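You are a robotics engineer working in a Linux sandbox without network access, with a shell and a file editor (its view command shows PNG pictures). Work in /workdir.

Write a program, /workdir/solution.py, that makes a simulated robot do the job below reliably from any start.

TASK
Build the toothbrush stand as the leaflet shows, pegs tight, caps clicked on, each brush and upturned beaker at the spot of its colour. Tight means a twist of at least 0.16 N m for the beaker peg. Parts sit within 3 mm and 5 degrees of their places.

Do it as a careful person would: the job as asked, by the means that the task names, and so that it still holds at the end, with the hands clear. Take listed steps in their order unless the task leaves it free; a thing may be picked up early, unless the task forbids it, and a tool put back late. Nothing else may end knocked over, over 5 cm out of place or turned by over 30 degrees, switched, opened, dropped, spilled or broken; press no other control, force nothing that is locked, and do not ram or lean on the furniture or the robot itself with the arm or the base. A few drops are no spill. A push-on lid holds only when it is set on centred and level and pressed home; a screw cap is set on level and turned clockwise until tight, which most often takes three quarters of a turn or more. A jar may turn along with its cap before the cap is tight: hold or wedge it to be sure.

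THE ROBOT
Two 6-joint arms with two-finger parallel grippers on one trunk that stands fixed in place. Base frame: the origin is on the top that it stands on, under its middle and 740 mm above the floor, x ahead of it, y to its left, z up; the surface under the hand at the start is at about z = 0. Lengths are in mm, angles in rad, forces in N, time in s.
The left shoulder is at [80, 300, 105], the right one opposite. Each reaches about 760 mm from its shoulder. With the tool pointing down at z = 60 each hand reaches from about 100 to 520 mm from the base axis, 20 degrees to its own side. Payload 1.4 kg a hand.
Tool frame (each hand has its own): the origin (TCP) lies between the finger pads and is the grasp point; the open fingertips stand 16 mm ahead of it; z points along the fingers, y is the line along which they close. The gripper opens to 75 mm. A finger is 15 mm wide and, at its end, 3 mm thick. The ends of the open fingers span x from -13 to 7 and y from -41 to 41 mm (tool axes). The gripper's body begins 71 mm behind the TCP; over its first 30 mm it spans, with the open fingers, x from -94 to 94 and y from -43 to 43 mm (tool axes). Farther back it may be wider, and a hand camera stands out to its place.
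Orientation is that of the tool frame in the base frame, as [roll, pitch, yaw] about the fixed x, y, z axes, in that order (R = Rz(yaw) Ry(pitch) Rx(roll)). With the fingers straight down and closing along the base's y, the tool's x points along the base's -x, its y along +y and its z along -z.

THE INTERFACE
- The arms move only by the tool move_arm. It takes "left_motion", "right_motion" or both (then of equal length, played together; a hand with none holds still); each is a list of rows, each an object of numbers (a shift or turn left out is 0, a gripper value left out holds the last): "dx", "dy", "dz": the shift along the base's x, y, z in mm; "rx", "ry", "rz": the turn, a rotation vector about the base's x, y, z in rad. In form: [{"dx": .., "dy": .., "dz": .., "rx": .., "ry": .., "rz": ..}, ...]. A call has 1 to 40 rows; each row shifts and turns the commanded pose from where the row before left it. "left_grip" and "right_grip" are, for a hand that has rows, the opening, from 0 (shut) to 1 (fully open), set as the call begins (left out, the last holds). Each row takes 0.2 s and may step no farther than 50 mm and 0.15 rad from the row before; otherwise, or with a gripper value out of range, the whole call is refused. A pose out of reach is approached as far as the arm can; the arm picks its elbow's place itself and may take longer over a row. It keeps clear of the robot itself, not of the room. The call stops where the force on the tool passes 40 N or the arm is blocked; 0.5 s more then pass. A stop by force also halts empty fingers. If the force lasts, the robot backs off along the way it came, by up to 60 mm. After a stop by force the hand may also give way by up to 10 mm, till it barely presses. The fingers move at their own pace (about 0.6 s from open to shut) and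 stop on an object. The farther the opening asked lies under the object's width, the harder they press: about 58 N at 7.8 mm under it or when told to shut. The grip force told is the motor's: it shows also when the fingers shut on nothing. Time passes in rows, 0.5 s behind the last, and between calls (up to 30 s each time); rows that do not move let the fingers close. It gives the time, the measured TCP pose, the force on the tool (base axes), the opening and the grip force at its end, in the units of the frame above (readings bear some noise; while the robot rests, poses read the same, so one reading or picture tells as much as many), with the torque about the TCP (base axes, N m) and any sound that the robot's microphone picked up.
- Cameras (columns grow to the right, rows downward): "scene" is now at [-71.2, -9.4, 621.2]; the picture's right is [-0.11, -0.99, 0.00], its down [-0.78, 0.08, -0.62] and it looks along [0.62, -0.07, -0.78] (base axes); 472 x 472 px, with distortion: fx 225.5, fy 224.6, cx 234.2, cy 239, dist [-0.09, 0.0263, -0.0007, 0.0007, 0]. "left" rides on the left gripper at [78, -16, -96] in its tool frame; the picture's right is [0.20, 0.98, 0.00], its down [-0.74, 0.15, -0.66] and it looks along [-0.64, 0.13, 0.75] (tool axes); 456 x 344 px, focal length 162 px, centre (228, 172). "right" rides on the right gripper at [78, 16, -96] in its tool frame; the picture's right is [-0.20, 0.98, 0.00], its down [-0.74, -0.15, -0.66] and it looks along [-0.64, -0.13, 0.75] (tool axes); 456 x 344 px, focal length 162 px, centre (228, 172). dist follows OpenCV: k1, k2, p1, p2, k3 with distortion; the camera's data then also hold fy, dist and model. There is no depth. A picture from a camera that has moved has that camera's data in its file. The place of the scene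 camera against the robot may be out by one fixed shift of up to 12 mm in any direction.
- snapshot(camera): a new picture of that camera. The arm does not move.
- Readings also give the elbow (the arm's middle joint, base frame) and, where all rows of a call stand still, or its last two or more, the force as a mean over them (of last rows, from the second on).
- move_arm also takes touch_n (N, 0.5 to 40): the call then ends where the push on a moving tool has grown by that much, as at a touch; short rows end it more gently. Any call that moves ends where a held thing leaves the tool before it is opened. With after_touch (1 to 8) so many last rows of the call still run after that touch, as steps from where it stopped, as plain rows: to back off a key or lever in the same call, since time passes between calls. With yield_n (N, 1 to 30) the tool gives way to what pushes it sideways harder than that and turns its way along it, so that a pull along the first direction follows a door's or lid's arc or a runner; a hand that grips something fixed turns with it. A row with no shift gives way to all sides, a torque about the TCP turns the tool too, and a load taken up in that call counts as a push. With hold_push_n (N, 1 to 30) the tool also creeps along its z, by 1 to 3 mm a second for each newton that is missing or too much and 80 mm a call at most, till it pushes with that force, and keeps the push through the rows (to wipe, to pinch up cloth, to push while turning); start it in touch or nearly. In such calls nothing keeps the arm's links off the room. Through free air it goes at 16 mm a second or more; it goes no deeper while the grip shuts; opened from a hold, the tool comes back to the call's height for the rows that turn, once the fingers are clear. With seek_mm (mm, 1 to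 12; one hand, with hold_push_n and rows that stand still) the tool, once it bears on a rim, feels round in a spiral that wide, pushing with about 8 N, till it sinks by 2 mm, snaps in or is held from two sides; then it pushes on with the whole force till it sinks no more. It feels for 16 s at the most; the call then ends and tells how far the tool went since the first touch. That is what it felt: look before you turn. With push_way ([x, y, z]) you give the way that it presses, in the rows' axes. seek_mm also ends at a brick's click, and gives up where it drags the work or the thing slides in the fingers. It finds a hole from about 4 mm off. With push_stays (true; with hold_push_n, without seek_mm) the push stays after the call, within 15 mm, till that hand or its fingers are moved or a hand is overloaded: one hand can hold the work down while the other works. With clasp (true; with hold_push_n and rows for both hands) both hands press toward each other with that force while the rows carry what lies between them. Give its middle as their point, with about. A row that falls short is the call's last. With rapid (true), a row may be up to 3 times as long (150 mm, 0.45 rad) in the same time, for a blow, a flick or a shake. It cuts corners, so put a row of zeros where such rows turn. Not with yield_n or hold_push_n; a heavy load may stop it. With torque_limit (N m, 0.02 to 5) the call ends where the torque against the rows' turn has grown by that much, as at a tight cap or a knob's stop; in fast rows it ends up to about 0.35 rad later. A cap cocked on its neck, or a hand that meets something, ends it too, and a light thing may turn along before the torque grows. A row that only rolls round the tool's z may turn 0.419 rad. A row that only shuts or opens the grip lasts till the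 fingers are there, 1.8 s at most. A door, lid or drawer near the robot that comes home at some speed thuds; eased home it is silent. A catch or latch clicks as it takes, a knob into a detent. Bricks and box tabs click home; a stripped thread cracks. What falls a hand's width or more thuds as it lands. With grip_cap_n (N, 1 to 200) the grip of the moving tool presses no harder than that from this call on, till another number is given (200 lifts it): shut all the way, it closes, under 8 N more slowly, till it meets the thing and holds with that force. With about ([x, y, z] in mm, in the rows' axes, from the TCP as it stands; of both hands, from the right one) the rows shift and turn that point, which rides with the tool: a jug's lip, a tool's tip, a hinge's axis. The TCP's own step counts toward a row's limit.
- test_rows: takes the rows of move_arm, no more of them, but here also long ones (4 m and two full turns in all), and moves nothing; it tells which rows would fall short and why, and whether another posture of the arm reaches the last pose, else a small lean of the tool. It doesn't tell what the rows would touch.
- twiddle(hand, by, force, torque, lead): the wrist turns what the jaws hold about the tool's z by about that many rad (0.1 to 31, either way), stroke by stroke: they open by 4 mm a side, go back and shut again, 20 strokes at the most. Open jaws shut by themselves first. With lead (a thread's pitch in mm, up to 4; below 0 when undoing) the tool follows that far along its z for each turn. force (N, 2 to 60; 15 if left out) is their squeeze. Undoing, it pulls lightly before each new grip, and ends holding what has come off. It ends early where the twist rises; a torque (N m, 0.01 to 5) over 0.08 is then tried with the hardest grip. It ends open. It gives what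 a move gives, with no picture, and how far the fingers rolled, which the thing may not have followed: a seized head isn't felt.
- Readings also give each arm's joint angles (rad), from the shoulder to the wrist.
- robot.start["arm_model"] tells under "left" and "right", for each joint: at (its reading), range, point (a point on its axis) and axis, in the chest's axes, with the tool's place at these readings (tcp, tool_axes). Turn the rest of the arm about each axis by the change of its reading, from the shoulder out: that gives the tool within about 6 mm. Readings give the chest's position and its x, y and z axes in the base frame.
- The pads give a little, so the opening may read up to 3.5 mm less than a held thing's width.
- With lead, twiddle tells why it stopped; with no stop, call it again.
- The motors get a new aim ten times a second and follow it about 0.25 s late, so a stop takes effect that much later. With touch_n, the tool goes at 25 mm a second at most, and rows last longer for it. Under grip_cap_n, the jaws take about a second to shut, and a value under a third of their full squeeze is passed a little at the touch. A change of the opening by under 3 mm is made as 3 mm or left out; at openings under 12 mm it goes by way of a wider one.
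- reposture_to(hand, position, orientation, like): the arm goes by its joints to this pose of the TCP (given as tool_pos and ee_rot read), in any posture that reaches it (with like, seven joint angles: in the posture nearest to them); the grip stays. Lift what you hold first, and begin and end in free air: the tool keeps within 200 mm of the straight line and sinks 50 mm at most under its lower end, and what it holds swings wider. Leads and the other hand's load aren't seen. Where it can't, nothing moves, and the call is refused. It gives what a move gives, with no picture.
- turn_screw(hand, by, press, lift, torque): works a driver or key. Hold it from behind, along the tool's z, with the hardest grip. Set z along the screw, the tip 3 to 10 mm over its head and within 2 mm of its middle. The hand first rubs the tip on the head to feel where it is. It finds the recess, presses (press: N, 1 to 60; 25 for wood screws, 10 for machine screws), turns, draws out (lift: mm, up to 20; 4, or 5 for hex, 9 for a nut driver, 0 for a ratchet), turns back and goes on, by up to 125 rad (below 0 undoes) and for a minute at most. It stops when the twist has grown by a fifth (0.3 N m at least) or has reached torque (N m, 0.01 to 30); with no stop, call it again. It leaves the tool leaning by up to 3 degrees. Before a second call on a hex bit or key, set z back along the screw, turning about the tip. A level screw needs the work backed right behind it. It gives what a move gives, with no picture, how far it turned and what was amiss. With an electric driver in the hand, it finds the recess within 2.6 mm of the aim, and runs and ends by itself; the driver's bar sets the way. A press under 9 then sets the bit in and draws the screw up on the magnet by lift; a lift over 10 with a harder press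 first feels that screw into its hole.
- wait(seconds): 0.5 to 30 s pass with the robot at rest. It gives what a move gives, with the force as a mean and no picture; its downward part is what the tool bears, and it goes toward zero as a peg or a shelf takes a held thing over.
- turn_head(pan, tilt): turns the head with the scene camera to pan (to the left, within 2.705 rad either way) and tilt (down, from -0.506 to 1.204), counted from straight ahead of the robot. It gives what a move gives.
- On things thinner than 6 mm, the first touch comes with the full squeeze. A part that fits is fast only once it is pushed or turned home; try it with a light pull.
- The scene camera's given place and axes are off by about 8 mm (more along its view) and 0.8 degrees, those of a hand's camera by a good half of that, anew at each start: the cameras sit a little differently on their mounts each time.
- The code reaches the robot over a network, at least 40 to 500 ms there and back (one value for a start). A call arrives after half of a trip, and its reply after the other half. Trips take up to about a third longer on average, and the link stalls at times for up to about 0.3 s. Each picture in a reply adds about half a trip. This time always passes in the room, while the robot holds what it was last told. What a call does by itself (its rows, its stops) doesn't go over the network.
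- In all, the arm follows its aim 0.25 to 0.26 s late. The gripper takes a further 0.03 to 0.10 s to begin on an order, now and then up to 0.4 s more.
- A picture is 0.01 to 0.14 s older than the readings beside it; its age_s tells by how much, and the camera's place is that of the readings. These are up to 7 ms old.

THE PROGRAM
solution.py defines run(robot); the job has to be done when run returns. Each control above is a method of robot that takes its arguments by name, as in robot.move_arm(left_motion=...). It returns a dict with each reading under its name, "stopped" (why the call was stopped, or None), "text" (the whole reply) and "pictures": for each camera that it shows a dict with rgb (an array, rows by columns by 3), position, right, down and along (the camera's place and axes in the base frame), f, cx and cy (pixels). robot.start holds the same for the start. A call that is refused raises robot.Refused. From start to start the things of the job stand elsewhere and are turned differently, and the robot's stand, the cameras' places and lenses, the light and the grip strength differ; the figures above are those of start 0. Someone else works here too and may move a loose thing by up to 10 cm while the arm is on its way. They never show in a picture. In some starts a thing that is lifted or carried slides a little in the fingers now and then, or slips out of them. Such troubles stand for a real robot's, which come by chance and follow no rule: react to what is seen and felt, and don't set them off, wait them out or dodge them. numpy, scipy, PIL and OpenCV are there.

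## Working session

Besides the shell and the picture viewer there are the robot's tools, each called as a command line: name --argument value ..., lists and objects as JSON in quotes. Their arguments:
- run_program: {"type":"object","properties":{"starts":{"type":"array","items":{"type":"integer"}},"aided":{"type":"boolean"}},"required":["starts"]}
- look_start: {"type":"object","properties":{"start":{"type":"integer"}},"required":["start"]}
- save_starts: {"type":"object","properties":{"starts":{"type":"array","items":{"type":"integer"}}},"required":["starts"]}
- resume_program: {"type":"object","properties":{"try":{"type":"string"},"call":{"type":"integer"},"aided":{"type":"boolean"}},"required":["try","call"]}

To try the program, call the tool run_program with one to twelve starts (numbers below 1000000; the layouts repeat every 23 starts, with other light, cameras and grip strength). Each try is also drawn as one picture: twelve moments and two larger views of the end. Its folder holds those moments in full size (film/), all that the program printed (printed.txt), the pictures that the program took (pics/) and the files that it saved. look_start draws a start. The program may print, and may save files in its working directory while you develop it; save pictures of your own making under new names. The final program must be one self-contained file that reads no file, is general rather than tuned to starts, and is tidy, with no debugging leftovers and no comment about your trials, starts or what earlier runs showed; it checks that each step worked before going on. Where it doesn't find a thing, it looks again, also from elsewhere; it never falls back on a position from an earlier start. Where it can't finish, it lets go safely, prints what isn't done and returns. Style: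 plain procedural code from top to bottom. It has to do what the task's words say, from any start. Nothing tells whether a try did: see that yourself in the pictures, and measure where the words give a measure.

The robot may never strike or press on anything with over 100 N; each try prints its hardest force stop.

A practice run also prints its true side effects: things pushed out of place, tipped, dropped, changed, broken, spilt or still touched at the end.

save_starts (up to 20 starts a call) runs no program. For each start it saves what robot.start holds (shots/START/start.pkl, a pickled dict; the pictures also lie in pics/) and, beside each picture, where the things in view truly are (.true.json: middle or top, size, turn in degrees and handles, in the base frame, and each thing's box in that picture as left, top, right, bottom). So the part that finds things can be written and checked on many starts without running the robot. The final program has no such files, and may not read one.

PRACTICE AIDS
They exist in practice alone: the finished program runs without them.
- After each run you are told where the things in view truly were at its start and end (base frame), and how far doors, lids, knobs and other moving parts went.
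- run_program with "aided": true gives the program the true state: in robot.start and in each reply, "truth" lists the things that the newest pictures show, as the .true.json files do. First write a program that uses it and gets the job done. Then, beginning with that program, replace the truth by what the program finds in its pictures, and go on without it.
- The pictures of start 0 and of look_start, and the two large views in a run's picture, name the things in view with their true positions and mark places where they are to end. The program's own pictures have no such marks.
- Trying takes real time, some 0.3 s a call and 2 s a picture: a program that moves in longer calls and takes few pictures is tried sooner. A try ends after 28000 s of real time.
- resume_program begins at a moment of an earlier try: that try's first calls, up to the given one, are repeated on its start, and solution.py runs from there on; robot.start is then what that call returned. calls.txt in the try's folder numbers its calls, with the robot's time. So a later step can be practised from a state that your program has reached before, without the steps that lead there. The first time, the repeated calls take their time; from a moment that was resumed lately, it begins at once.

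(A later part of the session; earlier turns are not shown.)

resume_program --try "014_start5" --call 74

```text
start 5: the program ran to its end; ended at 269 s after 56 calls; force stops 0; side effects: none; picture: runs/015_start5/film.png
truly, at the start (base frame, mm): drip dish middle [417.0, 32.0, 10.0], turned -165.0 degrees; brush bridge middle [90.0, -80.0, 6.0], turned 88.0 degrees; bamboo post middle [378.0, 243.0, 65.0], turned -90.0 degrees; bamboo post middle [378.0, 187.0, 65.0], turned -90.0 degrees; green beaker middle [220.0, -451.0, 43.0], turned 92.0 degrees; orange beaker middle [198.0, -353.0, 43.0], turned -29.0 degrees; red toothbrush middle [365.0, -355.0, 97.0], turned -90.0 degrees; yellow toothbrush middle [363.0, -435.0, 97.0], turned -105.0 degrees; pink toothbrush middle [365.0, -315.0, 97.0], turned -90.0 degrees; black toothbrush middle [362.0, -395.0, 96.0], turned -100.0 degrees; post cap middle [262.0, 165.0, 9.0], turned -92.0 degrees; beaker peg middle [356.0, 429.0, 16.0], turned -55.0 degrees; post cap middle [189.0, 199.0, 9.0], turned -101.0 degrees; beaker peg middle [467.0, 313.0, 16.0], turned 83.0 degrees; mouthwash bottle middle [703.0, 470.0, 107.0], turned -95.0 degrees; stand foot middle [258.0, -60.0, 16.0], turned -90.0 degrees
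truly, at the end (base frame, mm): drip dish middle [417.0, 32.0, 10.0], turned -165.0 degrees; brush bridge middle [90.0, -80.0, 6.0], turned 88.0 degrees; bamboo post middle [378.0, 243.0, 65.0], turned -90.0 degrees; bamboo post middle [378.0, 187.0, 65.0], turned -90.0 degrees; green beaker middle [220.0, -451.0, 43.0], turned 92.0 degrees; orange beaker middle [198.0, -353.0, 43.0], turned -29.0 degrees; red toothbrush middle [365.0, -355.0, 97.0], turned -90.0 degrees; yellow toothbrush middle [363.0, -435.0, 97.0], turned -105.0 degrees; pink toothbrush middle [365.0, -315.0, 97.0], turned -90.0 degrees; black toothbrush middle [362.0, -395.0, 96.0], turned -100.0 degrees; post cap middle [262.0, 165.0, 9.0], turned -92.0 degrees; beaker peg middle [257.0, 85.0, 69.0], turned 106.0 degrees; post cap middle [189.0, 199.0, 9.0], turned -101.0 degrees; beaker peg middle [467.0, 313.0, 16.0], turned 83.0 degrees; stand foot middle [258.0, -60.0, 16.0], turned -90.0 degrees; leaflet middle [659.0, -69.0, 133.0], turned -94.0 degrees
[-7.  7.] 99
range -1.9500000000000002 1.9
END t=268 cpu=2
```

```bash
cd /workdir; cut -c1-210 runs/015_start5/log.txt
```

```text
[-7.  7.] 99
range -1.9500000000000002 1.9
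    gripped j5 -0.048 lag [ 2. -2. -2.  1.  2.  3.] miss [-0.7 -0.3  3.1] F [ 0.  0. -0.] T [0.0, 0.08, 0.0] gap 34.6 8.1 t=157
    turn -0.65 j5 0.507 lag [ -3. -23.  19. -10.  16.  24.] miss [ 0.7 -0.5  3.1] F [ 2. -3.  3.] T [0.02, -0.13, 0.09] gap 34.6 8.0 t=159
    turn -1.30 j5 1.092 lag [ -4. -20.  15.  -3.  16.  27.] miss [ 1.4 -0.9  3.1] F [ 3. -4.  3.] T [0.0, -0.04, 0.1] gap 34.6 8.3 t=161
    turn -1.95 j5 1.724 lag [  7. -21.  15.  17.  15.  29.] miss [ 0.6 -1.5  2.9] F [ 2. -3.  0.] T [-0.12, -0.03, 0.05] gap 34.6 7.7 t=163
    open j5 1.723 lag [ 2. -4. -2.  3.  1.  2.] miss [ 0.3 -2.1  2.7] F [-0.  1. -1.] T [-0.01, -0.02, -0.03] gap 49.7 0.0 t=165
    back j5 -1.809 lag [  2. -22.  16.  -6.  -5.  -4.] miss [-0.5 -3.   0.8] F [ 3. -1.  2.] T [-0.04, 0.05, -0.01] gap 49.7 0.1 t=172
#82  look left foot10/2 leaf10/0 hold7/0 dish10/0 peg8/1 cap10/0
    seen j5 -1.809 lag [  2. -22.  16.  -6.  -5.  -4.] miss [0.1 0.1 2.6] F [ 3. -1.  2.] T [-0.04, 0.05, -0.01] gap 49.7 0.1 t=172
    foot (np.float64(1.0), np.float64(2.1197612632151315))
    gripped j5 -1.815 lag [  1. -22.  15.  -6.  -7.   2.] miss [-0.2  0.1  2.4] F [ 2. -1.  1.] T [-0.05, -0.04, -0.05] gap 34.8 6.5 t=175
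    turn 1.25 j5 -1.165 lag [ -3.  10. -13. -14.  18.  21.] miss [0.5 0.7 2. ] F [-3.  4.  0.] T [0.14, 0.04, 0.1] gap 34.6 6.0 t=177
    turn 0.60 j5 -0.575 lag [-2.  5. -9.  5. 18. 22.] miss [0.3 0.4 1.7] F [-3.  3.  1.] T [0.02, -0.04, 0.08] gap 34.6 6.4 t=180
    turn -0.05 j5 -0.010 lag [ -3.   6. -10.   8.  19.  25.] miss [0.7 0.2 1.6] F [-2.  4. -0.] T [0.03, -0.1, 0.1] gap 34.6 5.7 t=182
    turn -0.70 j5 0.559 lag [ -4. -32.  26. -13.  15.  24.] miss [ 1.  -0.1  1.6] F [ 3. -2.  1.] T [0.0, -0.19, 0.1] gap 34.8 6.5 t=184
    turn -1.35 j5 1.143 lag [  0. -32.  24.  -9.  20.  33.] miss [ 0.6 -0.9  1.7] F [ 2. -3.  0.] T [-0.06, -0.11, 0.09] gap 34.6 6.3 t=186
    turn -1.95 j5 1.743 lag [  4. -26.  18.  -3.  12.  24.] miss [ 0.9 -1.4  1.4] F [ 2. -2.  1.] T [-0.1, -0.07, 0.07] gap 34.6 6.6 t=188
    open j5 1.744 lag [ 1. -6. -0.  1.  2.  1.] miss [ 0.8 -1.2  1.1] F [-2.  3. -3.] T [-0.03, -0.05, -0.02] gap 49.7 0.0 t=191
    back j5 -1.806 lag [ -0. -19.  16.  -5.  -5.  -6.] miss [-0.2 -0.9  3.5] F [ 4. -2.  2.] T [-0.02, 0.06, -0.06] gap 49.7 0.1 t=198
#93  look left foot10/0 leaf10/0 hold8/0 dish10/0 peg7/0 cap10/0
    seen j5 -1.806 lag [ -0. -19.  16.  -5.  -5.  -6.] miss [0.1 0.1 2.3] F [ 4. -2.  2.] T [-0.02, 0.06, -0.06] gap 49.7 0.1 t=198
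    foot (np.float64(1.0), np.float64(0.9146943455835862))
    gripped j5 -1.810 lag [ -1. -18.  14.  -4.  -7.  -1.] miss [ 0.3 -0.3  2.4] F [ 3. -2.  3.] T [0.03, 0.06, 0.0] gap 34.8 6.9 t=200
    turn 1.25 j5 -1.168 lag [ -4.  10. -15.  10.  12.  27.] miss [ 0.4 -0.4  1.7] F [-3.  4.  0.] T [0.16, 0.1, 0.06] gap 34.8 6.7 t=203
    turn 0.60 j5 -0.572 lag [ -5.   7. -12.   7.  11.  23.] miss [0.1 0.3 1.5] F [-3.  4.  0.] T [0.17, -0.02, 0.09] gap 34.8 6.5 t=205
    turn -0.05 j5 -0.003 lag [ -5.   4. -10.   5.  10.  21.] miss [-0.2  0.6  1.5] F [-3.  3.  1.] T [0.11, -0.11, 0.13] gap 34.8 6.7 t=207
    turn -0.70 j5 0.562 lag [ -3. -25.  19.  -9.  13.  21.] miss [0.3 0.  1.6] F [ 3. -3.  1.] T [-0.01, -0.2, 0.09] gap 34.8 7.0 t=210
    turn -1.35 j5 1.148 lag [ -4. -22.  14.  -2.  16.  25.] miss [ 1.  -0.5  1.4] F [ 3. -2.  0.] T [-0.02, -0.05, 0.09] gap 34.8 6.9 t=212
    turn -1.95 j5 1.730 lag [  7. -28.  20.  -6.  17.  29.] miss [-0.3 -1.   1.1] F [ 3. -2.  2.] T [-0.12, 0.01, 0.08] gap 34.8 6.9 t=214
    open j5 1.729 lag [ 1. -5. -1.  2.  3.  2.] miss [-0.1 -0.7  0.9] F [-0.  2. -1.] T [-0.02, -0.01, -0.01] gap 49.7 0.0 t=216
    back j5 -1.805 lag [  1. -22.  16.  -6.   4.  -8.] miss [-3.4 -3.   2.3] F [ 4. -3.  2.] T [0.02, -0.02, -0.03] gap 49.7 0.1 t=223
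#104  look left foot10/0 leaf9/0 hold7/0 dish10/0 peg7/0 cap10/0
    seen j5 -1.805 lag [  1. -22.  16.  -6.   4.  -8.] miss [ 0.1 -0.2  2. ] F [ 4. -3.  2.] T [0.02, -0.02, -0.03] gap 49.7 0.1 t=223
    foot (np.float64(1.0), np.float64(0.8242317719602752))
    gripped j5 -1.815 lag [  2. -15.   9.   5.   5.   2.] miss [ 2.6 -2.1  2.3] F [ 4. -2.  1.] T [0.05, -0.02, 0.01] gap 34.8 6.4 t=226
    turn 1.25 j5 -1.158 lag [ -7.   9. -15.  15.   1.  20.] miss [ 0.1 -2.7  1.8] F [-2.  2.  0.] T [0.14, 0.06, 0.07] gap 34.8 6.6 t=228
    turn 0.60 j5 -0.572 lag [ -1.   7. -12.   8. -11.  27.] miss [-1.4 -2.   1.6] F [-3.  3.  2.] T [0.05, 0.06, 0.05] gap 34.8 6.2 t=230
    turn -0.05 j5 -0.004 lag [-1.  1. -6. -0. -9. 27.] miss [-2.5 -0.   1.3] F [-4.  4. -1.] T [0.0, -0.06, 0.08] gap 34.8 6.0 t=233
    turn -0.70 j5 0.563 lag [ -1. -25.  18. -11.  -7.  26.] miss [-1.7 -0.   1.5] F [ 3. -3.  2.] T [-0.03, -0.04, 0.08] gap 34.8 6.6 t=235
    turn -1.35 j5 1.152 lag [ -0. -27.  20. -14.  -3.  28.] miss [-1.1  1.3  1.7] F [ 3. -3.  1.] T [-0.1, -0.07, 0.07] gap 34.8 6.1 t=237
    turn -1.95 j5 1.733 lag [  6. -28.  19. -10.  14.  34.] miss [0.  1.4 1. ] F [ 2. -2.  1.] T [-0.11, -0.07, 0.1] gap 34.8 5.8 t=239
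    open j5 1.729 lag [ 1. -5. -0.  2.  1.  4.] miss [-0.1  1.4  0.7] F [-1.  1. -1.] T [0.0, 0.04, -0.04] gap 50.0 0.1 t=242
    back j5 -0.026 lag [ 5.  8. -9.  6.  5. -9.] miss [ 0.6 -5.9  2.6] F [-3.  2. -2.] T [-0.03, -0.06, -0.01] gap 50.0 0.0 t=246
#115  look left foot8/1 leaf10/0 hold9/0 post10/0 post9/0 brid9/0 dish9/0 beak10/1 peg8/1 peg9/0 cap10/1
    seen j5 -0.026 lag [ 5.  8. -9.  6.  5. -9.] miss [ 0.6 -0.6 -0.2] F [-3.  2. -2.] T [-0.03, -0.06, -0.01] gap 50.0 0.0 t=246
    foot (np.float64(0.8592592592592593), np.float64(1.38985942937864))
    firm j5 -0.031 lag [  2.   9. -11.   7.  10.  -4.] miss [ 2.3  1.2 -0.2] F [-4.  3. -0.] T [0.09, -0.17, -0.06] gap 34.3 58.0 t=248
    torque 0.0 j5 -0.029 lag [  1.  25.  28. -42.   0.   3.] miss [ 2.2  0.9 -0.7] F [-1.  1.  7.] T [0.06, -0.09, -0.05] gap 34.3 57.8 t=250
    torque 0.1 j5 -0.029 lag [ -0.  27.  26. -42.   0.  11.] miss [ 2.3  0.9 -0.8] F [-2.  2.  8.] T [0.08, -0.05, 0.01] gap 34.3 58.1 t=252
    torque 0.2 j5 -0.027 lag [  1.  26.  27. -44.  -1.  17.] miss [ 1.9  0.7 -0.8] F [-1.  1.  7.] T [0.1, -0.1, 0.06] gap 34.3 58.1 t=253
    torque 0.3 j5 -0.022 lag [ -0.  28.  26. -42.   0.  24.] miss [ 2.4  0.9 -0.8] F [-2.  1.  6.] T [0.19, -0.17, 0.1] gap 34.3 58.1 t=255
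    torque 0.3 j5 -0.020 lag [  2.  27.  27. -43.   0.  28.] miss [ 2.   0.5 -0.8] F [-4.  3.  6.] T [0.11, -0.16, 0.08] gap 34.3 57.9 t=256
    torque 0.4 j5 -0.007 lag [  2.  27.  27. -43.   1.  27.] miss [ 2.   0.4 -0.9] F [-4.  3.  6.] T [0.11, -0.22, 0.08] gap 34.3 58.1 t=258
    torque 0.4 j5 0.007 lag [  1.  26.  28. -44.  -1.  25.] miss [ 1.9  0.5 -0.9] F [-4.  2.  6.] T [0.17, -0.15, 0.1] gap 34.3 58.2 t=260
    torque 0.5 j5 0.027 lag [  3.  27.  26. -43.   2.  30.] miss [ 1.8  0.3 -0.9] F [-4.  4.  7.] T [0.17, -0.2, 0.1] gap 34.3 58.2 t=261
    torque 0.6 j5 0.057 lag [  2.  25.  28. -45.   2.  29.] miss [ 2.1  0.6 -0.8] F [-4.  2.  6.] T [0.19, -0.19, 0.04] gap 34.3 58.0 t=263
    torque 0.8 j5 0.106 lag [  5.  27.  26. -44.   3.  31.] miss [ 2.4  0.8 -0.9] F [-4.  3.  7.] T [0.24, -0.26, 0.09] gap 34.3 58.1 t=264
    torque 1.0 j5 0.175 lag [  6.  27.  27. -46.   3.  31.] miss [ 2.3  0.7 -1. ] F [-4.  1.  7.] T [0.35, -0.46, 0.1] gap 34.3 58.0 t=266
#130    shifted peg [-0.85 -2.17  0.29 -0.01 -0.01  0.  ]
  look left foot8/3 leaf10/0 hold8/0 post10/0 brid9/0 dish9/0 peg8/3 cap10/0
    foot (np.float64(0.8883495145631068), np.float64(3.6713896636076018))
END t=268 cpu=2
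```

```bash
cd /workdir; cat > dev/x7.py <<'E'
def rep(arm,tag):
    s=arm.side;q=solve(arm.shoulder,pose_in(arm.reply,s))
    print("   ",tag,"j5 %.3f lag"%q[5],((arm.aim-arm.joints-arm.lag.mean(0))*1e3).round(),"miss",misses(arm)[0].round(1),"F",np.round(arm.reply[s+"_force"]),"T",arm.reply[s+"_wrist_torque"][2],"gap %.1f %.1f"%(arm.gap,arm.reply[s+"_grasp_force"]),"t=%.0f"%world.robot.time)
def resume():
    arm=next(a for a in world.arms if a.held);move=arm.move;peg=arm.held;foot=named("foot")[0]
    print(arm.lag*1e3)
    believe(peg,inv(move.grasp),np.eye(6)*1e-3)
    def path(angles,h=0.5): return joints_for(arm,shift(z=h)@goal_of(move)@turn(Z,angles)@move.grasp,0,0)
    lo,hi,at=-1.95,1.9,-0.2
    for stroke in range(3):
        if stroke==2: hi=1.0
        glide(arm,path(np.linspace(at,hi,int((hi-at)/0.14)+2)[1:]));at=hi;rep(arm,"back")
        set_gap(arm,0,grip_cap_n=8);rep(arm,"gripped")
        while at>(lo if stroke<2 else 0)+0.05:
            to=max(at-0.65,lo)
            glide(arm,path(np.linspace(at,to,6)[1:]),free=False);at=to;rep(arm,"turn %.2f"%at)
        relax(arm);set_gap(arm,move.opening);rep(arm,"open")
        look(arm,foot);print("    foot",foot.sighting and (foot.sighting.quality,foot.sighting.surprise))
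    set_gap(arm,0,grip_cap_n=200);rep(arm,"firm")
    for torque in (0,.1,.2,.3,.3,.3,.4,.4,.4,.5,.5,.6,.6,.7,.8,1.0):
        q=arm.joints.copy();pose=tool_now(arm)@peg.pose
        aim=q+arm.lag.mean(0)+levers(arm,q,pose[:3,3])@[0,0,-12]/STIFFNESS+[0,0,0,0,0,torque/10]
        send(arm,[aim]*4);rep(arm,"torque %.1f"%torque)
    relax(arm);set_gap(arm,move.opening);look(arm,peg,foot)
    print("    foot",foot.sighting and (foot.sighting.quality,foot.sighting.surprise))
E
python dev/build.py resume=runs/015_start5/st_0130.pkl exp=x7.py; tail -3 runs/015_start5/calls.txt
```

```text
128 267.2 s move_arm
129 268.4 s move_arm
130 268.7 s snapshot
```

resume_program --try "015_start5" --call 130

```text
start 5: the program ran to its end; ended at 363 s after 49 calls; force stops 0; side effects: none; picture: runs/016_start5/film.png
truly, at the start (base frame, mm): drip dish middle [417.0, 32.0, 10.0], turned -165.0 degrees; brush bridge middle [90.0, -80.0, 6.0], turned 88.0 degrees; bamboo post middle [378.0, 243.0, 65.0], turned -90.0 degrees; bamboo post middle [378.0, 187.0, 65.0], turned -90.0 degrees; green beaker middle [220.0, -451.0, 43.0], turned 92.0 degrees; orange beaker middle [198.0, -353.0, 43.0], turned -29.0 degrees; red toothbrush middle [365.0, -355.0, 97.0], turned -90.0 degrees; yellow toothbrush middle [363.0, -435.0, 97.0], turned -105.0 degrees; pink toothbrush middle [365.0, -315.0, 97.0], turned -90.0 degrees; black toothbrush middle [362.0, -395.0, 96.0], turned -100.0 degrees; post cap middle [262.0, 165.0, 9.0], turned -92.0 degrees; beaker peg middle [356.0, 429.0, 16.0], turned -55.0 degrees; post cap middle [189.0, 199.0, 9.0], turned -101.0 degrees; beaker peg middle [467.0, 313.0, 16.0], turned 83.0 degrees; mouthwash bottle middle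 [703.0, 470.0, 107.0], turned -95.0 degrees; stand foot middle [258.0, -60.0, 16.0], turned -90.0 degrees
truly, at the end (base frame, mm): drip dish middle [417.0, 32.0, 10.0], turned -165.0 degrees; brush bridge middle [90.0, -80.0, 6.0], turned 88.0 degrees; bamboo post middle [378.0, 243.0, 65.0], turned -90.0 degrees; bamboo post middle [378.0, 187.0, 65.0], turned -90.0 degrees; green beaker middle [220.0, -451.0, 43.0], turned 92.0 degrees; orange beaker middle [198.0, -353.0, 43.0], turned -29.0 degrees; red toothbrush middle [365.0, -355.0, 97.0], turned -90.0 degrees; yellow toothbrush middle [363.0, -435.0, 97.0], turned -105.0 degrees; pink toothbrush middle [365.0, -315.0, 97.0], turned -90.0 degrees; black toothbrush middle [362.0, -395.0, 96.0], turned -100.0 degrees; post cap middle [262.0, 165.0, 9.0], turned -92.0 degrees; beaker peg middle [258.0, 85.0, 68.0], turned -64.0 degrees; post cap middle [189.0, 199.0, 9.0], turned -101.0 degrees; beaker peg middle [467.0, 313.0, 16.0], turned 83.0 degrees; stand foot middle [258.0, -60.0, 16.0], turned -90.0 degrees; leaflet middle [659.0, -69.0, 133.0], turned -94.0 degrees
[[ -5.244 -21.516 -13.692  -7.44   -9.919  -9.596]
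 [  6.996  11.094  15.486  10.298   9.239  13.893]]
END t=362 cpu=2
```

```bash
cd /workdir; cut -c1-170 runs/016_start5/log.txt
```

```text
[[ -5.244 -21.516 -13.692  -7.44   -9.919  -9.596]
 [  6.996  11.094  15.486  10.298   9.239  13.893]]
    back j5 -1.808 lag [  1. -20.  19.  -8. -11. -12.] miss [-0.3 -2.5  0.7] F [ 3. -2.  2.] T -0.02 gap 49.1 0.1 t=274
    gripped j5 -1.820 lag [  5. -17.  17. -10.  -6.   4.] miss [-0.5 -2.1  0.7] F [ 4. -2.  1.] T -0.03 gap 34.8 10.0 t=276
    turn 1.25 j5 -1.174 lag [ -2.  11. -12.   3.   9.  24.] miss [-1.6 -0.8 -0. ] F [-3.  2.  0.] T 0.06 gap 34.8 10.0 t=278
    turn 0.60 j5 -0.582 lag [-8.  5. -8. -5.  7. 25.] miss [-2.1  1.1 -0.4] F [-3.  3. -1.] T 0.1 gap 34.8 9.4 t=280
    turn -0.05 j5 -0.010 lag [ -6.   9. -10.   0.  10.  20.] miss [-1.1  1.3 -0.2] F [-4.  4.  0.] T 0.07 gap 34.8 9.5 t=282
    turn -0.70 j5 0.553 lag [ -6. -25.  22. -16.  13.  24.] miss [0.2 1.5 0.3] F [ 3. -4.  1.] T 0.06 gap 34.8 10.1 t=284
    turn -1.35 j5 1.143 lag [ -8. -20.  17.  -7.  13.  24.] miss [1.1 0.6 0. ] F [ 3. -3.  2.] T 0.09 gap 34.8 9.5 t=287
    turn -1.95 j5 1.731 lag [  4. -21.  16.  -3.  13.  25.] miss [ 1.7 -0.1 -0.2] F [ 2. -2.  0.] T 0.08 gap 34.8 9.7 t=289
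    open j5 1.730 lag [-4. -1. -0.  0.  0. -1.] miss [ 2.5  0.6 -0.6] F [-2.  1. -0.] T 0.0 gap 49.7 0.0 t=291
#141    shifted cap [-1.08 -1.11  0.06 -0.    0.01 -0.  ]
  look left foot7/4 brid10/0 dish9/2 cap9/0 cap8/1
    foot (np.float64(0.7854545454545454), np.float64(4.498363339966823))
    back j5 -1.817 lag [  2. -15.  16. -10.  -0.  -4.] miss [-0.7 -1.1  0.5] F [ 4. -2.  1.] T -0.05 gap 49.7 0.1 t=299
    gripped j5 -1.821 lag [  0. -11.   9.  -4.  -1.   2.] miss [-0.3 -1.3  0.2] F [ 4. -2.  2.] T -0.02 gap 34.8 7.1 t=301
    turn 1.25 j5 -1.177 lag [-4.  7. -9. -0. -0. 26.] miss [-1.3  0.1 -0.3] F [-3.  2. -1.] T 0.09 gap 34.8 6.9 t=303
    turn 0.60 j5 -0.586 lag [-4.  5. -7. -2.  0. 26.] miss [-1.4  0.3 -0.4] F [-4.  4.  0.] T 0.08 gap 34.8 7.2 t=305
    turn -0.05 j5 -0.016 lag [-3.  5. -7. -1.  3. 24.] miss [-0.9  0.8 -0.4] F [-4.  3. -0.] T 0.08 gap 34.8 7.2 t=308
    turn -0.70 j5 0.551 lag [ -8. -27.  24. -16.  10.  24.] miss [-0.5  0.5 -0.2] F [ 2. -2.  0.] T 0.08 gap 34.8 7.0 t=310
    turn -1.35 j5 1.136 lag [ -4. -23.  18.  -7.  11.  29.] miss [-0.3 -0.5 -0.4] F [ 3. -3.  2.] T 0.07 gap 34.8 6.8 t=312
    turn -1.95 j5 1.725 lag [  6. -32.  28. -16.   8.  30.] miss [-0.1  0.1 -0.3] F [ 2. -3.  1.] T 0.08 gap 34.8 6.8 t=314
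    open j5 1.733 lag [ -3.   2.  -3.   1.  -3. -14.] miss [-0.  -0.1 -0.7] F [-2.  3. -2.] T -0.03 gap 50.0 0.0 t=316
#152  look left foot7/3 brid10/0 dish9/1 cap8/0 cap8/0
    foot (np.float64(0.7877697841726619), np.float64(3.4294754584911193))
    back j5 -0.928 lag [  3. -18.  16.  -7. -11. -15.] miss [ 0.7  0.2 -0.3] F [ 4. -4.  2.] T -0.01 gap 50.0 0.1 t=323
    gripped j5 -0.935 lag [  5. -18.  16.  -8.  -8.  -7.] miss [ 0.7  0.1 -0.3] F [ 3. -3.  0.] T -0.03 gap 34.8 5.2 t=325
    turn 0.35 j5 -0.363 lag [ -2.   7. -10.   4.  -3.  25.] miss [-0.   0.3 -0.8] F [-4.  3.  0.] T 0.11 gap 34.8 5.0 t=327
    turn -0.30 j5 0.201 lag [ -7. -28.  24. -15.  10.  26.] miss [-0.2 -0.1 -0.5] F [ 4. -3.  2.] T 0.09 gap 34.8 5.0 t=329
    open j5 0.202 lag [ 1. -1. -0.  1.  0. -5.] miss [-0.2 -0.3 -0.8] F [-1.  2. -1.] T -0.02 gap 49.7 0.0 t=332
#159  look left foot9/3 leaf10/0 hold8/0 post10/1 brid9/1 dish10/0 cap10/0
    foot (np.float64(0.9270833333333334), np.float64(3.011860032764415))
    firm j5 0.201 lag [ 3. -1. -0.  1.  0. -4.] miss [-0.6 -0.3 -0.7] F [-2.  3. -0.] T -0.03 gap 34.0 58.3 t=334
    torque 0.0 j5 0.202 lag [ -3.  40.  27. -51.  10.   1.] miss [ 0.3 -0.2 -1.6] F [-0.  0. 10.] T -0.01 gap 34.0 58.5 t=336
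    torque 0.1 j5 0.202 lag [  2.  40.  31. -55.  10.  12.] miss [-0.3 -0.6 -1.6] F [-0.  1. 11.] T -0.02 gap 34.0 58.1 t=337
    torque 0.2 j5 0.206 lag [ -3.  39.  31. -56.   9.  16.] miss [ 0.2 -0.2 -1.7] F [-1.  1. 10.] T 0.09 gap 34.0 58.1 t=339
    torque 0.3 j5 0.212 lag [  0.  41.  30. -55.   9.  24.] miss [ 0.2 -0.3 -1.7] F [-2.  1. 10.] T 0.1 gap 34.0 57.6 t=341
    torque 0.3 j5 0.213 lag [ -1.  38.  32. -56.  10.  29.] miss [ 0.4 -0.1 -1.7] F [-2.  0.  9.] T 0.06 gap 34.0 58.0 t=342
    torque 0.3 j5 0.215 lag [  1.  39.  31. -56.  10.  29.] miss [ 0.3 -0.3 -1.7] F [-2.  1. 10.] T 0.1 gap 34.0 57.8 t=344
    torque 0.4 j5 0.226 lag [ -0.  39.  32. -57.  10.  29.] miss [ 0.6 -0.3 -1.6] F [-4.  2.  9.] T 0.14 gap 34.0 57.9 t=346
    torque 0.4 j5 0.236 lag [  1.  40.  30. -56.  10.  30.] miss [ 0.5 -0.3 -1.6] F [-4.  0.  8.] T 0.08 gap 34.0 58.2 t=347
    torque 0.4 j5 0.247 lag [  0.  40.  30. -56.  11.  29.] miss [ 0.6 -0.1 -1.7] F [-4.  1.  9.] T 0.13 gap 34.0 58.1 t=349
    torque 0.5 j5 0.264 lag [  3.  39.  32. -57.  11.  34.] miss [ 0.3 -0.2 -1.7] F [-3.  0.  9.] T 0.1 gap 34.0 58.1 t=350
    torque 0.5 j5 0.281 lag [  1.  38.  32. -58.  11.  33.] miss [ 0.3 -0.2 -1.8] F [-3.  2.  9.] T 0.13 gap 34.0 57.8 t=352
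    torque 0.6 j5 0.305 lag [  4.  41.  29. -56.  12.  37.] miss [-0.  -0.5 -1.8] F [-3.  2.  8.] T 0.1 gap 34.0 58.0 t=354
    torque 0.6 j5 0.326 lag [  3.  39.  32. -59.  15.  39.] miss [ 0.  -0.2 -1.7] F [-5.  1.  8.] T 0.1 gap 34.0 57.7 t=355
    torque 0.7 j5 0.356 lag [  5.  39.  31. -59.  16.  41.] miss [-0.2 -0.1 -1.8] F [-5.  2.  9.] T 0.09 gap 34.0 58.5 t=357
    torque 0.8 j5 0.394 lag [  7.  39.  31. -60.  17.  42.] miss [-0.6 -0.2 -1.8] F [-4.  3.  8.] T 0.07 gap 34.0 58.0 t=358
    torque 1.0 j5 0.455 lag [  5.  39.  31. -62.  18.  40.] miss [-0.4  0.2 -1.7] F [-5.  2.  8.] T 0.13 gap 34.0 57.8 t=360
#179    shifted peg [ 0.29 -0.1  -1.14  0.   -0.02 -0.  ]
  look left foot9/1 leaf10/0 hold9/1 post10/0 brid8/2 dish9/0 peg8/1 cap10/1
    foot (np.float64(0.9057971014492754), np.float64(1.8285645929238685))
END t=362 cpu=2
```

```bash
cd /workdir; cat > dev/x8.py <<'E'
def rep(arm,tag):
    s=arm.side;q=solve(arm.shoulder,pose_in(arm.reply,s))
    print("   ",tag,"j5 %.3f lag"%q[5],((arm.aim-arm.joints-arm.lag.mean(0))*1e3).round(),"miss",misses(arm)[0].round(1),"F",np.round(arm.reply[s+"_force"]),"T",arm.reply[s+"_wrist_torque"][2],"gap %.1f %.1f"%(arm.gap,arm.reply[s+"_grasp_force"]),"t=%.0f"%world.robot.time)
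def resume():
    arm=next(a for a in world.arms if a.held);move=arm.move;peg=arm.held;foot=named("foot")[0]
    believe(peg,inv(move.grasp),np.eye(6)*1e-3)
    def path(angles,f=0):
        P=joints_for(arm,shift(z=0.5)@goal_of(move)@turn(Z,angles)@move.grasp,0,0)
        return np.array([q+levers(arm,q,goal_of(move)[:3,3])@[0,0,-f]/STIFFNESS for q in P])
    lo,hi,at=-1.95,1.9,-0.2
    for stroke in range(4):
        glide(arm,path(np.linspace(at,hi,int((hi-at)/0.14)+2)[1:]));at=hi
        set_gap(arm,0,grip_cap_n=(8,8,16,200)[stroke]);rep(arm,"gripped")
        n=0
        while at>lo+0.05 and n<(99,99,99,14)[stroke]:
            n+=1
            step=(9,9,0.26,0.06)[stroke];to=max(at-step,lo)
            glide(arm,path(np.linspace(at,to,int((at-to)/0.135)+2)[1:],(0,0,8,15)[stroke]),free=False);at=to;rep(arm,"turn %.2f"%at)
        relax(arm);set_gap(arm,move.opening)
        if stroke>1: look(arm,foot);print("    foot",foot.sighting and (foot.sighting.quality,foot.sighting.surprise))
E
python dev/build.py resume=runs/015_start5/st_0130.pkl exp=x8.py
```

```text
(no output)
```

resume_program --try "015_start5" --call 130

```text
start 5: the program ran to its end; ended at 371 s after 49 calls; force stops 0; side effects: none; picture: runs/017_start5/film.png
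truly, at the start (base frame, mm): drip dish middle [417.0, 32.0, 10.0], turned -165.0 degrees; brush bridge middle [90.0, -80.0, 6.0], turned 88.0 degrees; bamboo post middle [378.0, 243.0, 65.0], turned -90.0 degrees; bamboo post middle [378.0, 187.0, 65.0], turned -90.0 degrees; green beaker middle [220.0, -451.0, 43.0], turned 92.0 degrees; orange beaker middle [198.0, -353.0, 43.0], turned -29.0 degrees; red toothbrush middle [365.0, -355.0, 97.0], turned -90.0 degrees; yellow toothbrush middle [363.0, -435.0, 97.0], turned -105.0 degrees; pink toothbrush middle [365.0, -315.0, 97.0], turned -90.0 degrees; black toothbrush middle [362.0, -395.0, 96.0], turned -100.0 degrees; post cap middle [262.0, 165.0, 9.0], turned -92.0 degrees; beaker peg middle [356.0, 429.0, 16.0], turned -55.0 degrees; post cap middle [189.0, 199.0, 9.0], turned -101.0 degrees; beaker peg middle [467.0, 313.0, 16.0], turned 83.0 degrees; mouthwash bottle middle [703.0, 470.0, 107.0], turned -95.0 degrees; stand foot middle [258.0, -60.0, 16.0], turned -90.0 degrees
truly, at the end (base frame, mm): drip dish middle [417.0, 32.0, 10.0], turned -165.0 degrees; brush bridge middle [90.0, -80.0, 6.0], turned 88.0 degrees; bamboo post middle [378.0, 243.0, 65.0], turned -90.0 degrees; bamboo post middle [378.0, 187.0, 65.0], turned -90.0 degrees; green beaker middle [220.0, -451.0, 43.0], turned 92.0 degrees; orange beaker middle [198.0, -353.0, 43.0], turned -29.0 degrees; red toothbrush middle [365.0, -355.0, 97.0], turned -90.0 degrees; yellow toothbrush middle [363.0, -435.0, 97.0], turned -105.0 degrees; pink toothbrush middle [365.0, -315.0, 97.0], turned -90.0 degrees; black toothbrush middle [362.0, -395.0, 96.0], turned -100.0 degrees; post cap middle [262.0, 165.0, 9.0], turned -92.0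 degrees; beaker peg middle [257.0, 85.0, 68.0], turned 165.0 degrees; post cap middle [189.0, 199.0, 9.0], turned -101.0 degrees; beaker peg middle [467.0, 313.0, 16.0], turned 83.0 degrees; stand foot middle [258.0, -60.0, 16.0], turned -90.0 degrees; leaflet middle [659.0, -69.0, 133.0], turned -94.0 degrees
END t=370 cpu=1
```

```bash
cd /workdir; cut -c1-150 runs/017_start5/log.txt
```

```text
    gripped j5 -1.820 lag [  5. -18.  17. -10.  -9.   4.] miss [-0.9 -2.5  0.7] F [ 2. -2.  2.] T -0.05 gap 34.8 9.1 t=276
    turn -1.95 j5 1.725 lag [  6. -23.  20.  -7.  15.  31.] miss [1.8 0.3 0.2] F [ 2. -3.  1.] T 0.09 gap 34.8 10.0 t=283
    gripped j5 -1.819 lag [  3. -15.  16.  -6.   7.   3.] miss [-1.4 -3.9  1.5] F [ 2. -0.  1.] T -0.01 gap 35.1 6.7 t=294
    turn -1.95 j5 1.721 lag [  9. -27.  23.  -9.   9.  35.] miss [4.2 1.8 0.6] F [ 2. -3.  1.] T 0.04 gap 34.8 6.5 t=301
    gripped j5 -1.820 lag [  4. -16.  16.  -5.   9.   4.] miss [-1.  -3.7  1. ] F [ 3. -2.  2.] T 0.01 gap 34.6 13.5 t=312
    turn 1.64 j5 -1.554 lag [ 13.  26.  23. -26. -43.  24.] miss [-2.1 -0.6 -0.5] F [-3.  2.  6.] T 0.07 gap 34.3 13.5 t=314
    turn 1.38 j5 -1.300 lag [  7.  31.  16. -29. -41.  25.] miss [-3.1 -1.6 -0.7] F [-3.  3.  4.] T 0.11 gap 34.3 13.3 t=316
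    turn 1.12 j5 -1.051 lag [  5.  30.  15. -37. -36.  21.] miss [-2.8 -0.6 -1.1] F [-5.  3.  5.] T 0.07 gap 34.3 13.1 t=317
    turn 0.86 j5 -0.820 lag [  3.  30.  13. -46. -32.  28.] miss [-3.3  0.1 -1.2] F [-4.  3.  4.] T 0.08 gap 34.3 13.0 t=319
    turn 0.60 j5 -0.583 lag [  2.  37.   4. -44. -25.  24.] miss [-2.6  0.6 -1.4] F [-4.  3.  3.] T 0.1 gap 34.3 12.7 t=320
    turn 0.34 j5 -0.356 lag [ -2.  30.  10. -54.  -1.  25.] miss [-2.9  1.1 -1.4] F [-4.  4.  3.] T 0.05 gap 34.3 12.8 t=322
    turn 0.08 j5 -0.131 lag [ -2.  24.  16. -63.  11.  26.] miss [-2.5  2.5 -1.5] F [-4.  4.  2.] T 0.04 gap 34.3 13.3 t=324
    turn -0.18 j5 0.097 lag [ -5.  24.  47. -63.  17.  23.] miss [-2.3  3.2 -1.7] F [ 1. -2. 11.] T 0.09 gap 34.3 12.9 t=325
    turn -0.44 j5 0.324 lag [ -5.  -5.  41. -53.  27.  22.] miss [-1.5  2.9 -1.7] F [ 3. -2.  8.] T 0.08 gap 34.3 13.3 t=327
    turn -0.70 j5 0.547 lag [ -7.  -4.  41. -47.  34.  27.] miss [-0.7  2.9 -1.8] F [ 2. -1.  6.] T 0.07 gap 34.3 12.9 t=328
    turn -0.96 j5 0.778 lag [ -7.  -6.  43. -42.  42.  28.] miss [-0.1  3.  -2. ] F [ 2. -2.  7.] T 0.09 gap 34.3 13.2 t=330
    turn -1.22 j5 1.018 lag [ -6.  -4.  42. -31.  47.  26.] miss [ 0.6  2.2 -2.1] F [ 2. -2.  8.] T 0.12 gap 34.3 13.3 t=332
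    turn -1.48 j5 1.259 lag [ -7.  -1.  38. -17.  50.  29.] miss [ 1.   1.4 -2.3] F [ 2. -1.  8.] T 0.12 gap 34.3 13.0 t=333
    turn -1.74 j5 1.499 lag [-4. -5. 42. 11. 51. 43.] miss [ 0.7  1.1 -2.5] F [ 4. -2.  7.] T 0.21 gap 34.3 12.9 t=335
    turn -1.95 j5 1.705 lag [ 8. -2. 39. 24. 49. 49.] miss [ 0.6  0.9 -2.8] F [ 2. -4.  6.] T 0.3 gap 34.3 13.3 t=337
#160  look left foot7/3 brid10/1 dish9/1 cap10/2 cap8/0
    foot (np.float64(0.767175572519084), np.float64(3.680342210043689))
    gripped j5 -1.814 lag [ -1. -18.  20. -13.   9.   1.] miss [-0.8 -2.3  1.3] F [ 4. -0.  2.] T -0.1 gap 34.6 58.0 t=348
    turn 1.84 j5 -1.777 lag [ 11.  64.  62.  18. -76.  45.] miss [-1.8 -0.7 -1. ] F [-2.  2. 17.] T 0.36 gap 34.6 57.8 t=350
    turn 1.78 j5 -1.721 lag [ 10.  67.  59.  16. -75.  50.] miss [-1.4 -0.5 -1. ] F [-2.  0. 16.] T 0.34 gap 34.6 57.9 t=351
    turn 1.72 j5 -1.664 lag [  9.  67.  58.  11. -75.  54.] miss [-1.3 -0.3 -1. ] F [-3.  0. 17.] T 0.34 gap 34.6 57.5 t=352
    turn 1.66 j5 -1.645 lag [  7.  71.  53.   7. -78.  96.] miss [-1.6 -0.2 -0.8] F [-6.  2. 15.] T 1.01 gap 34.6 57.9 t=354
    turn 1.60 j5 -1.626 lag [  6.  68.  53. -25. -86. 137.] miss [-3.1 -1.2 -1. ] F [-8.  1. 16.] T 1.41 gap 34.6 58.2 t=355
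    turn 1.54 j5 -1.577 lag [  2.  74.  46. -25. -88. 147.] miss [-2.9 -1.2 -1.1] F [-6.  1. 16.] T 1.41 gap 34.6 57.6 t=357
    turn 1.48 j5 -1.521 lag [-15.  69.  49. -34. -87. 149.] miss [-2.5 -0.2 -1.2] F [-4.  3. 17.] T 1.47 gap 34.6 58.0 t=358
    turn 1.42 j5 -1.403 lag [-14.  66.  53. -31. -78.  89.] miss [-0.9  0.8 -1.4] F [-2.  4. 16.] T 0.72 gap 34.0 58.3 t=360
    turn 1.36 j5 -1.372 lag [-17.  71.  47. -33. -76. 116.] miss [-0.4  1.1 -1.5] F [-3.  4. 16.] T 1.1 gap 34.0 57.8 t=361
    turn 1.30 j5 -1.332 lag [-19.  68.  50. -42. -73. 133.] miss [ 0.   1.5 -1.3] F [-3.  4. 16.] T 1.25 gap 34.0 58.4 t=362
    turn 1.24 j5 -1.315 lag [-22.  73.  44. -46. -72. 173.] miss [ 0.1  1.4 -1.3] F [-4.  5. 16.] T 1.69 gap 34.3 58.5 t=364
    turn 1.18 j5 -1.268 lag [-24.  68.  47. -54. -69. 181.] miss [-0.1  1.9 -1.5] F [-4.  4. 15.] T 1.8 gap 34.3 58.3 t=365
    turn 1.12 j5 -1.181 lag [-23.  64.  51. -55. -65. 151.] miss [ 0.6  2.  -1.9] F [-1.  5. 16.] T 1.44 gap 34.6 57.9 t=367
    turn 1.06 j5 -1.137 lag [-27.  67.  46. -54. -65. 162.] miss [ 1.1  1.9 -2.1] F [-1.  5. 16.] T 1.48 gap 34.6 57.9 t=368
#179  look left foot8/1 leaf10/0 hold8/0 post10/0 dish9/1 cap10/0 cap10/0
    foot (np.float64(0.8764705882352941), np.float64(1.7631608216483468))
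END t=370 cpu=1
```

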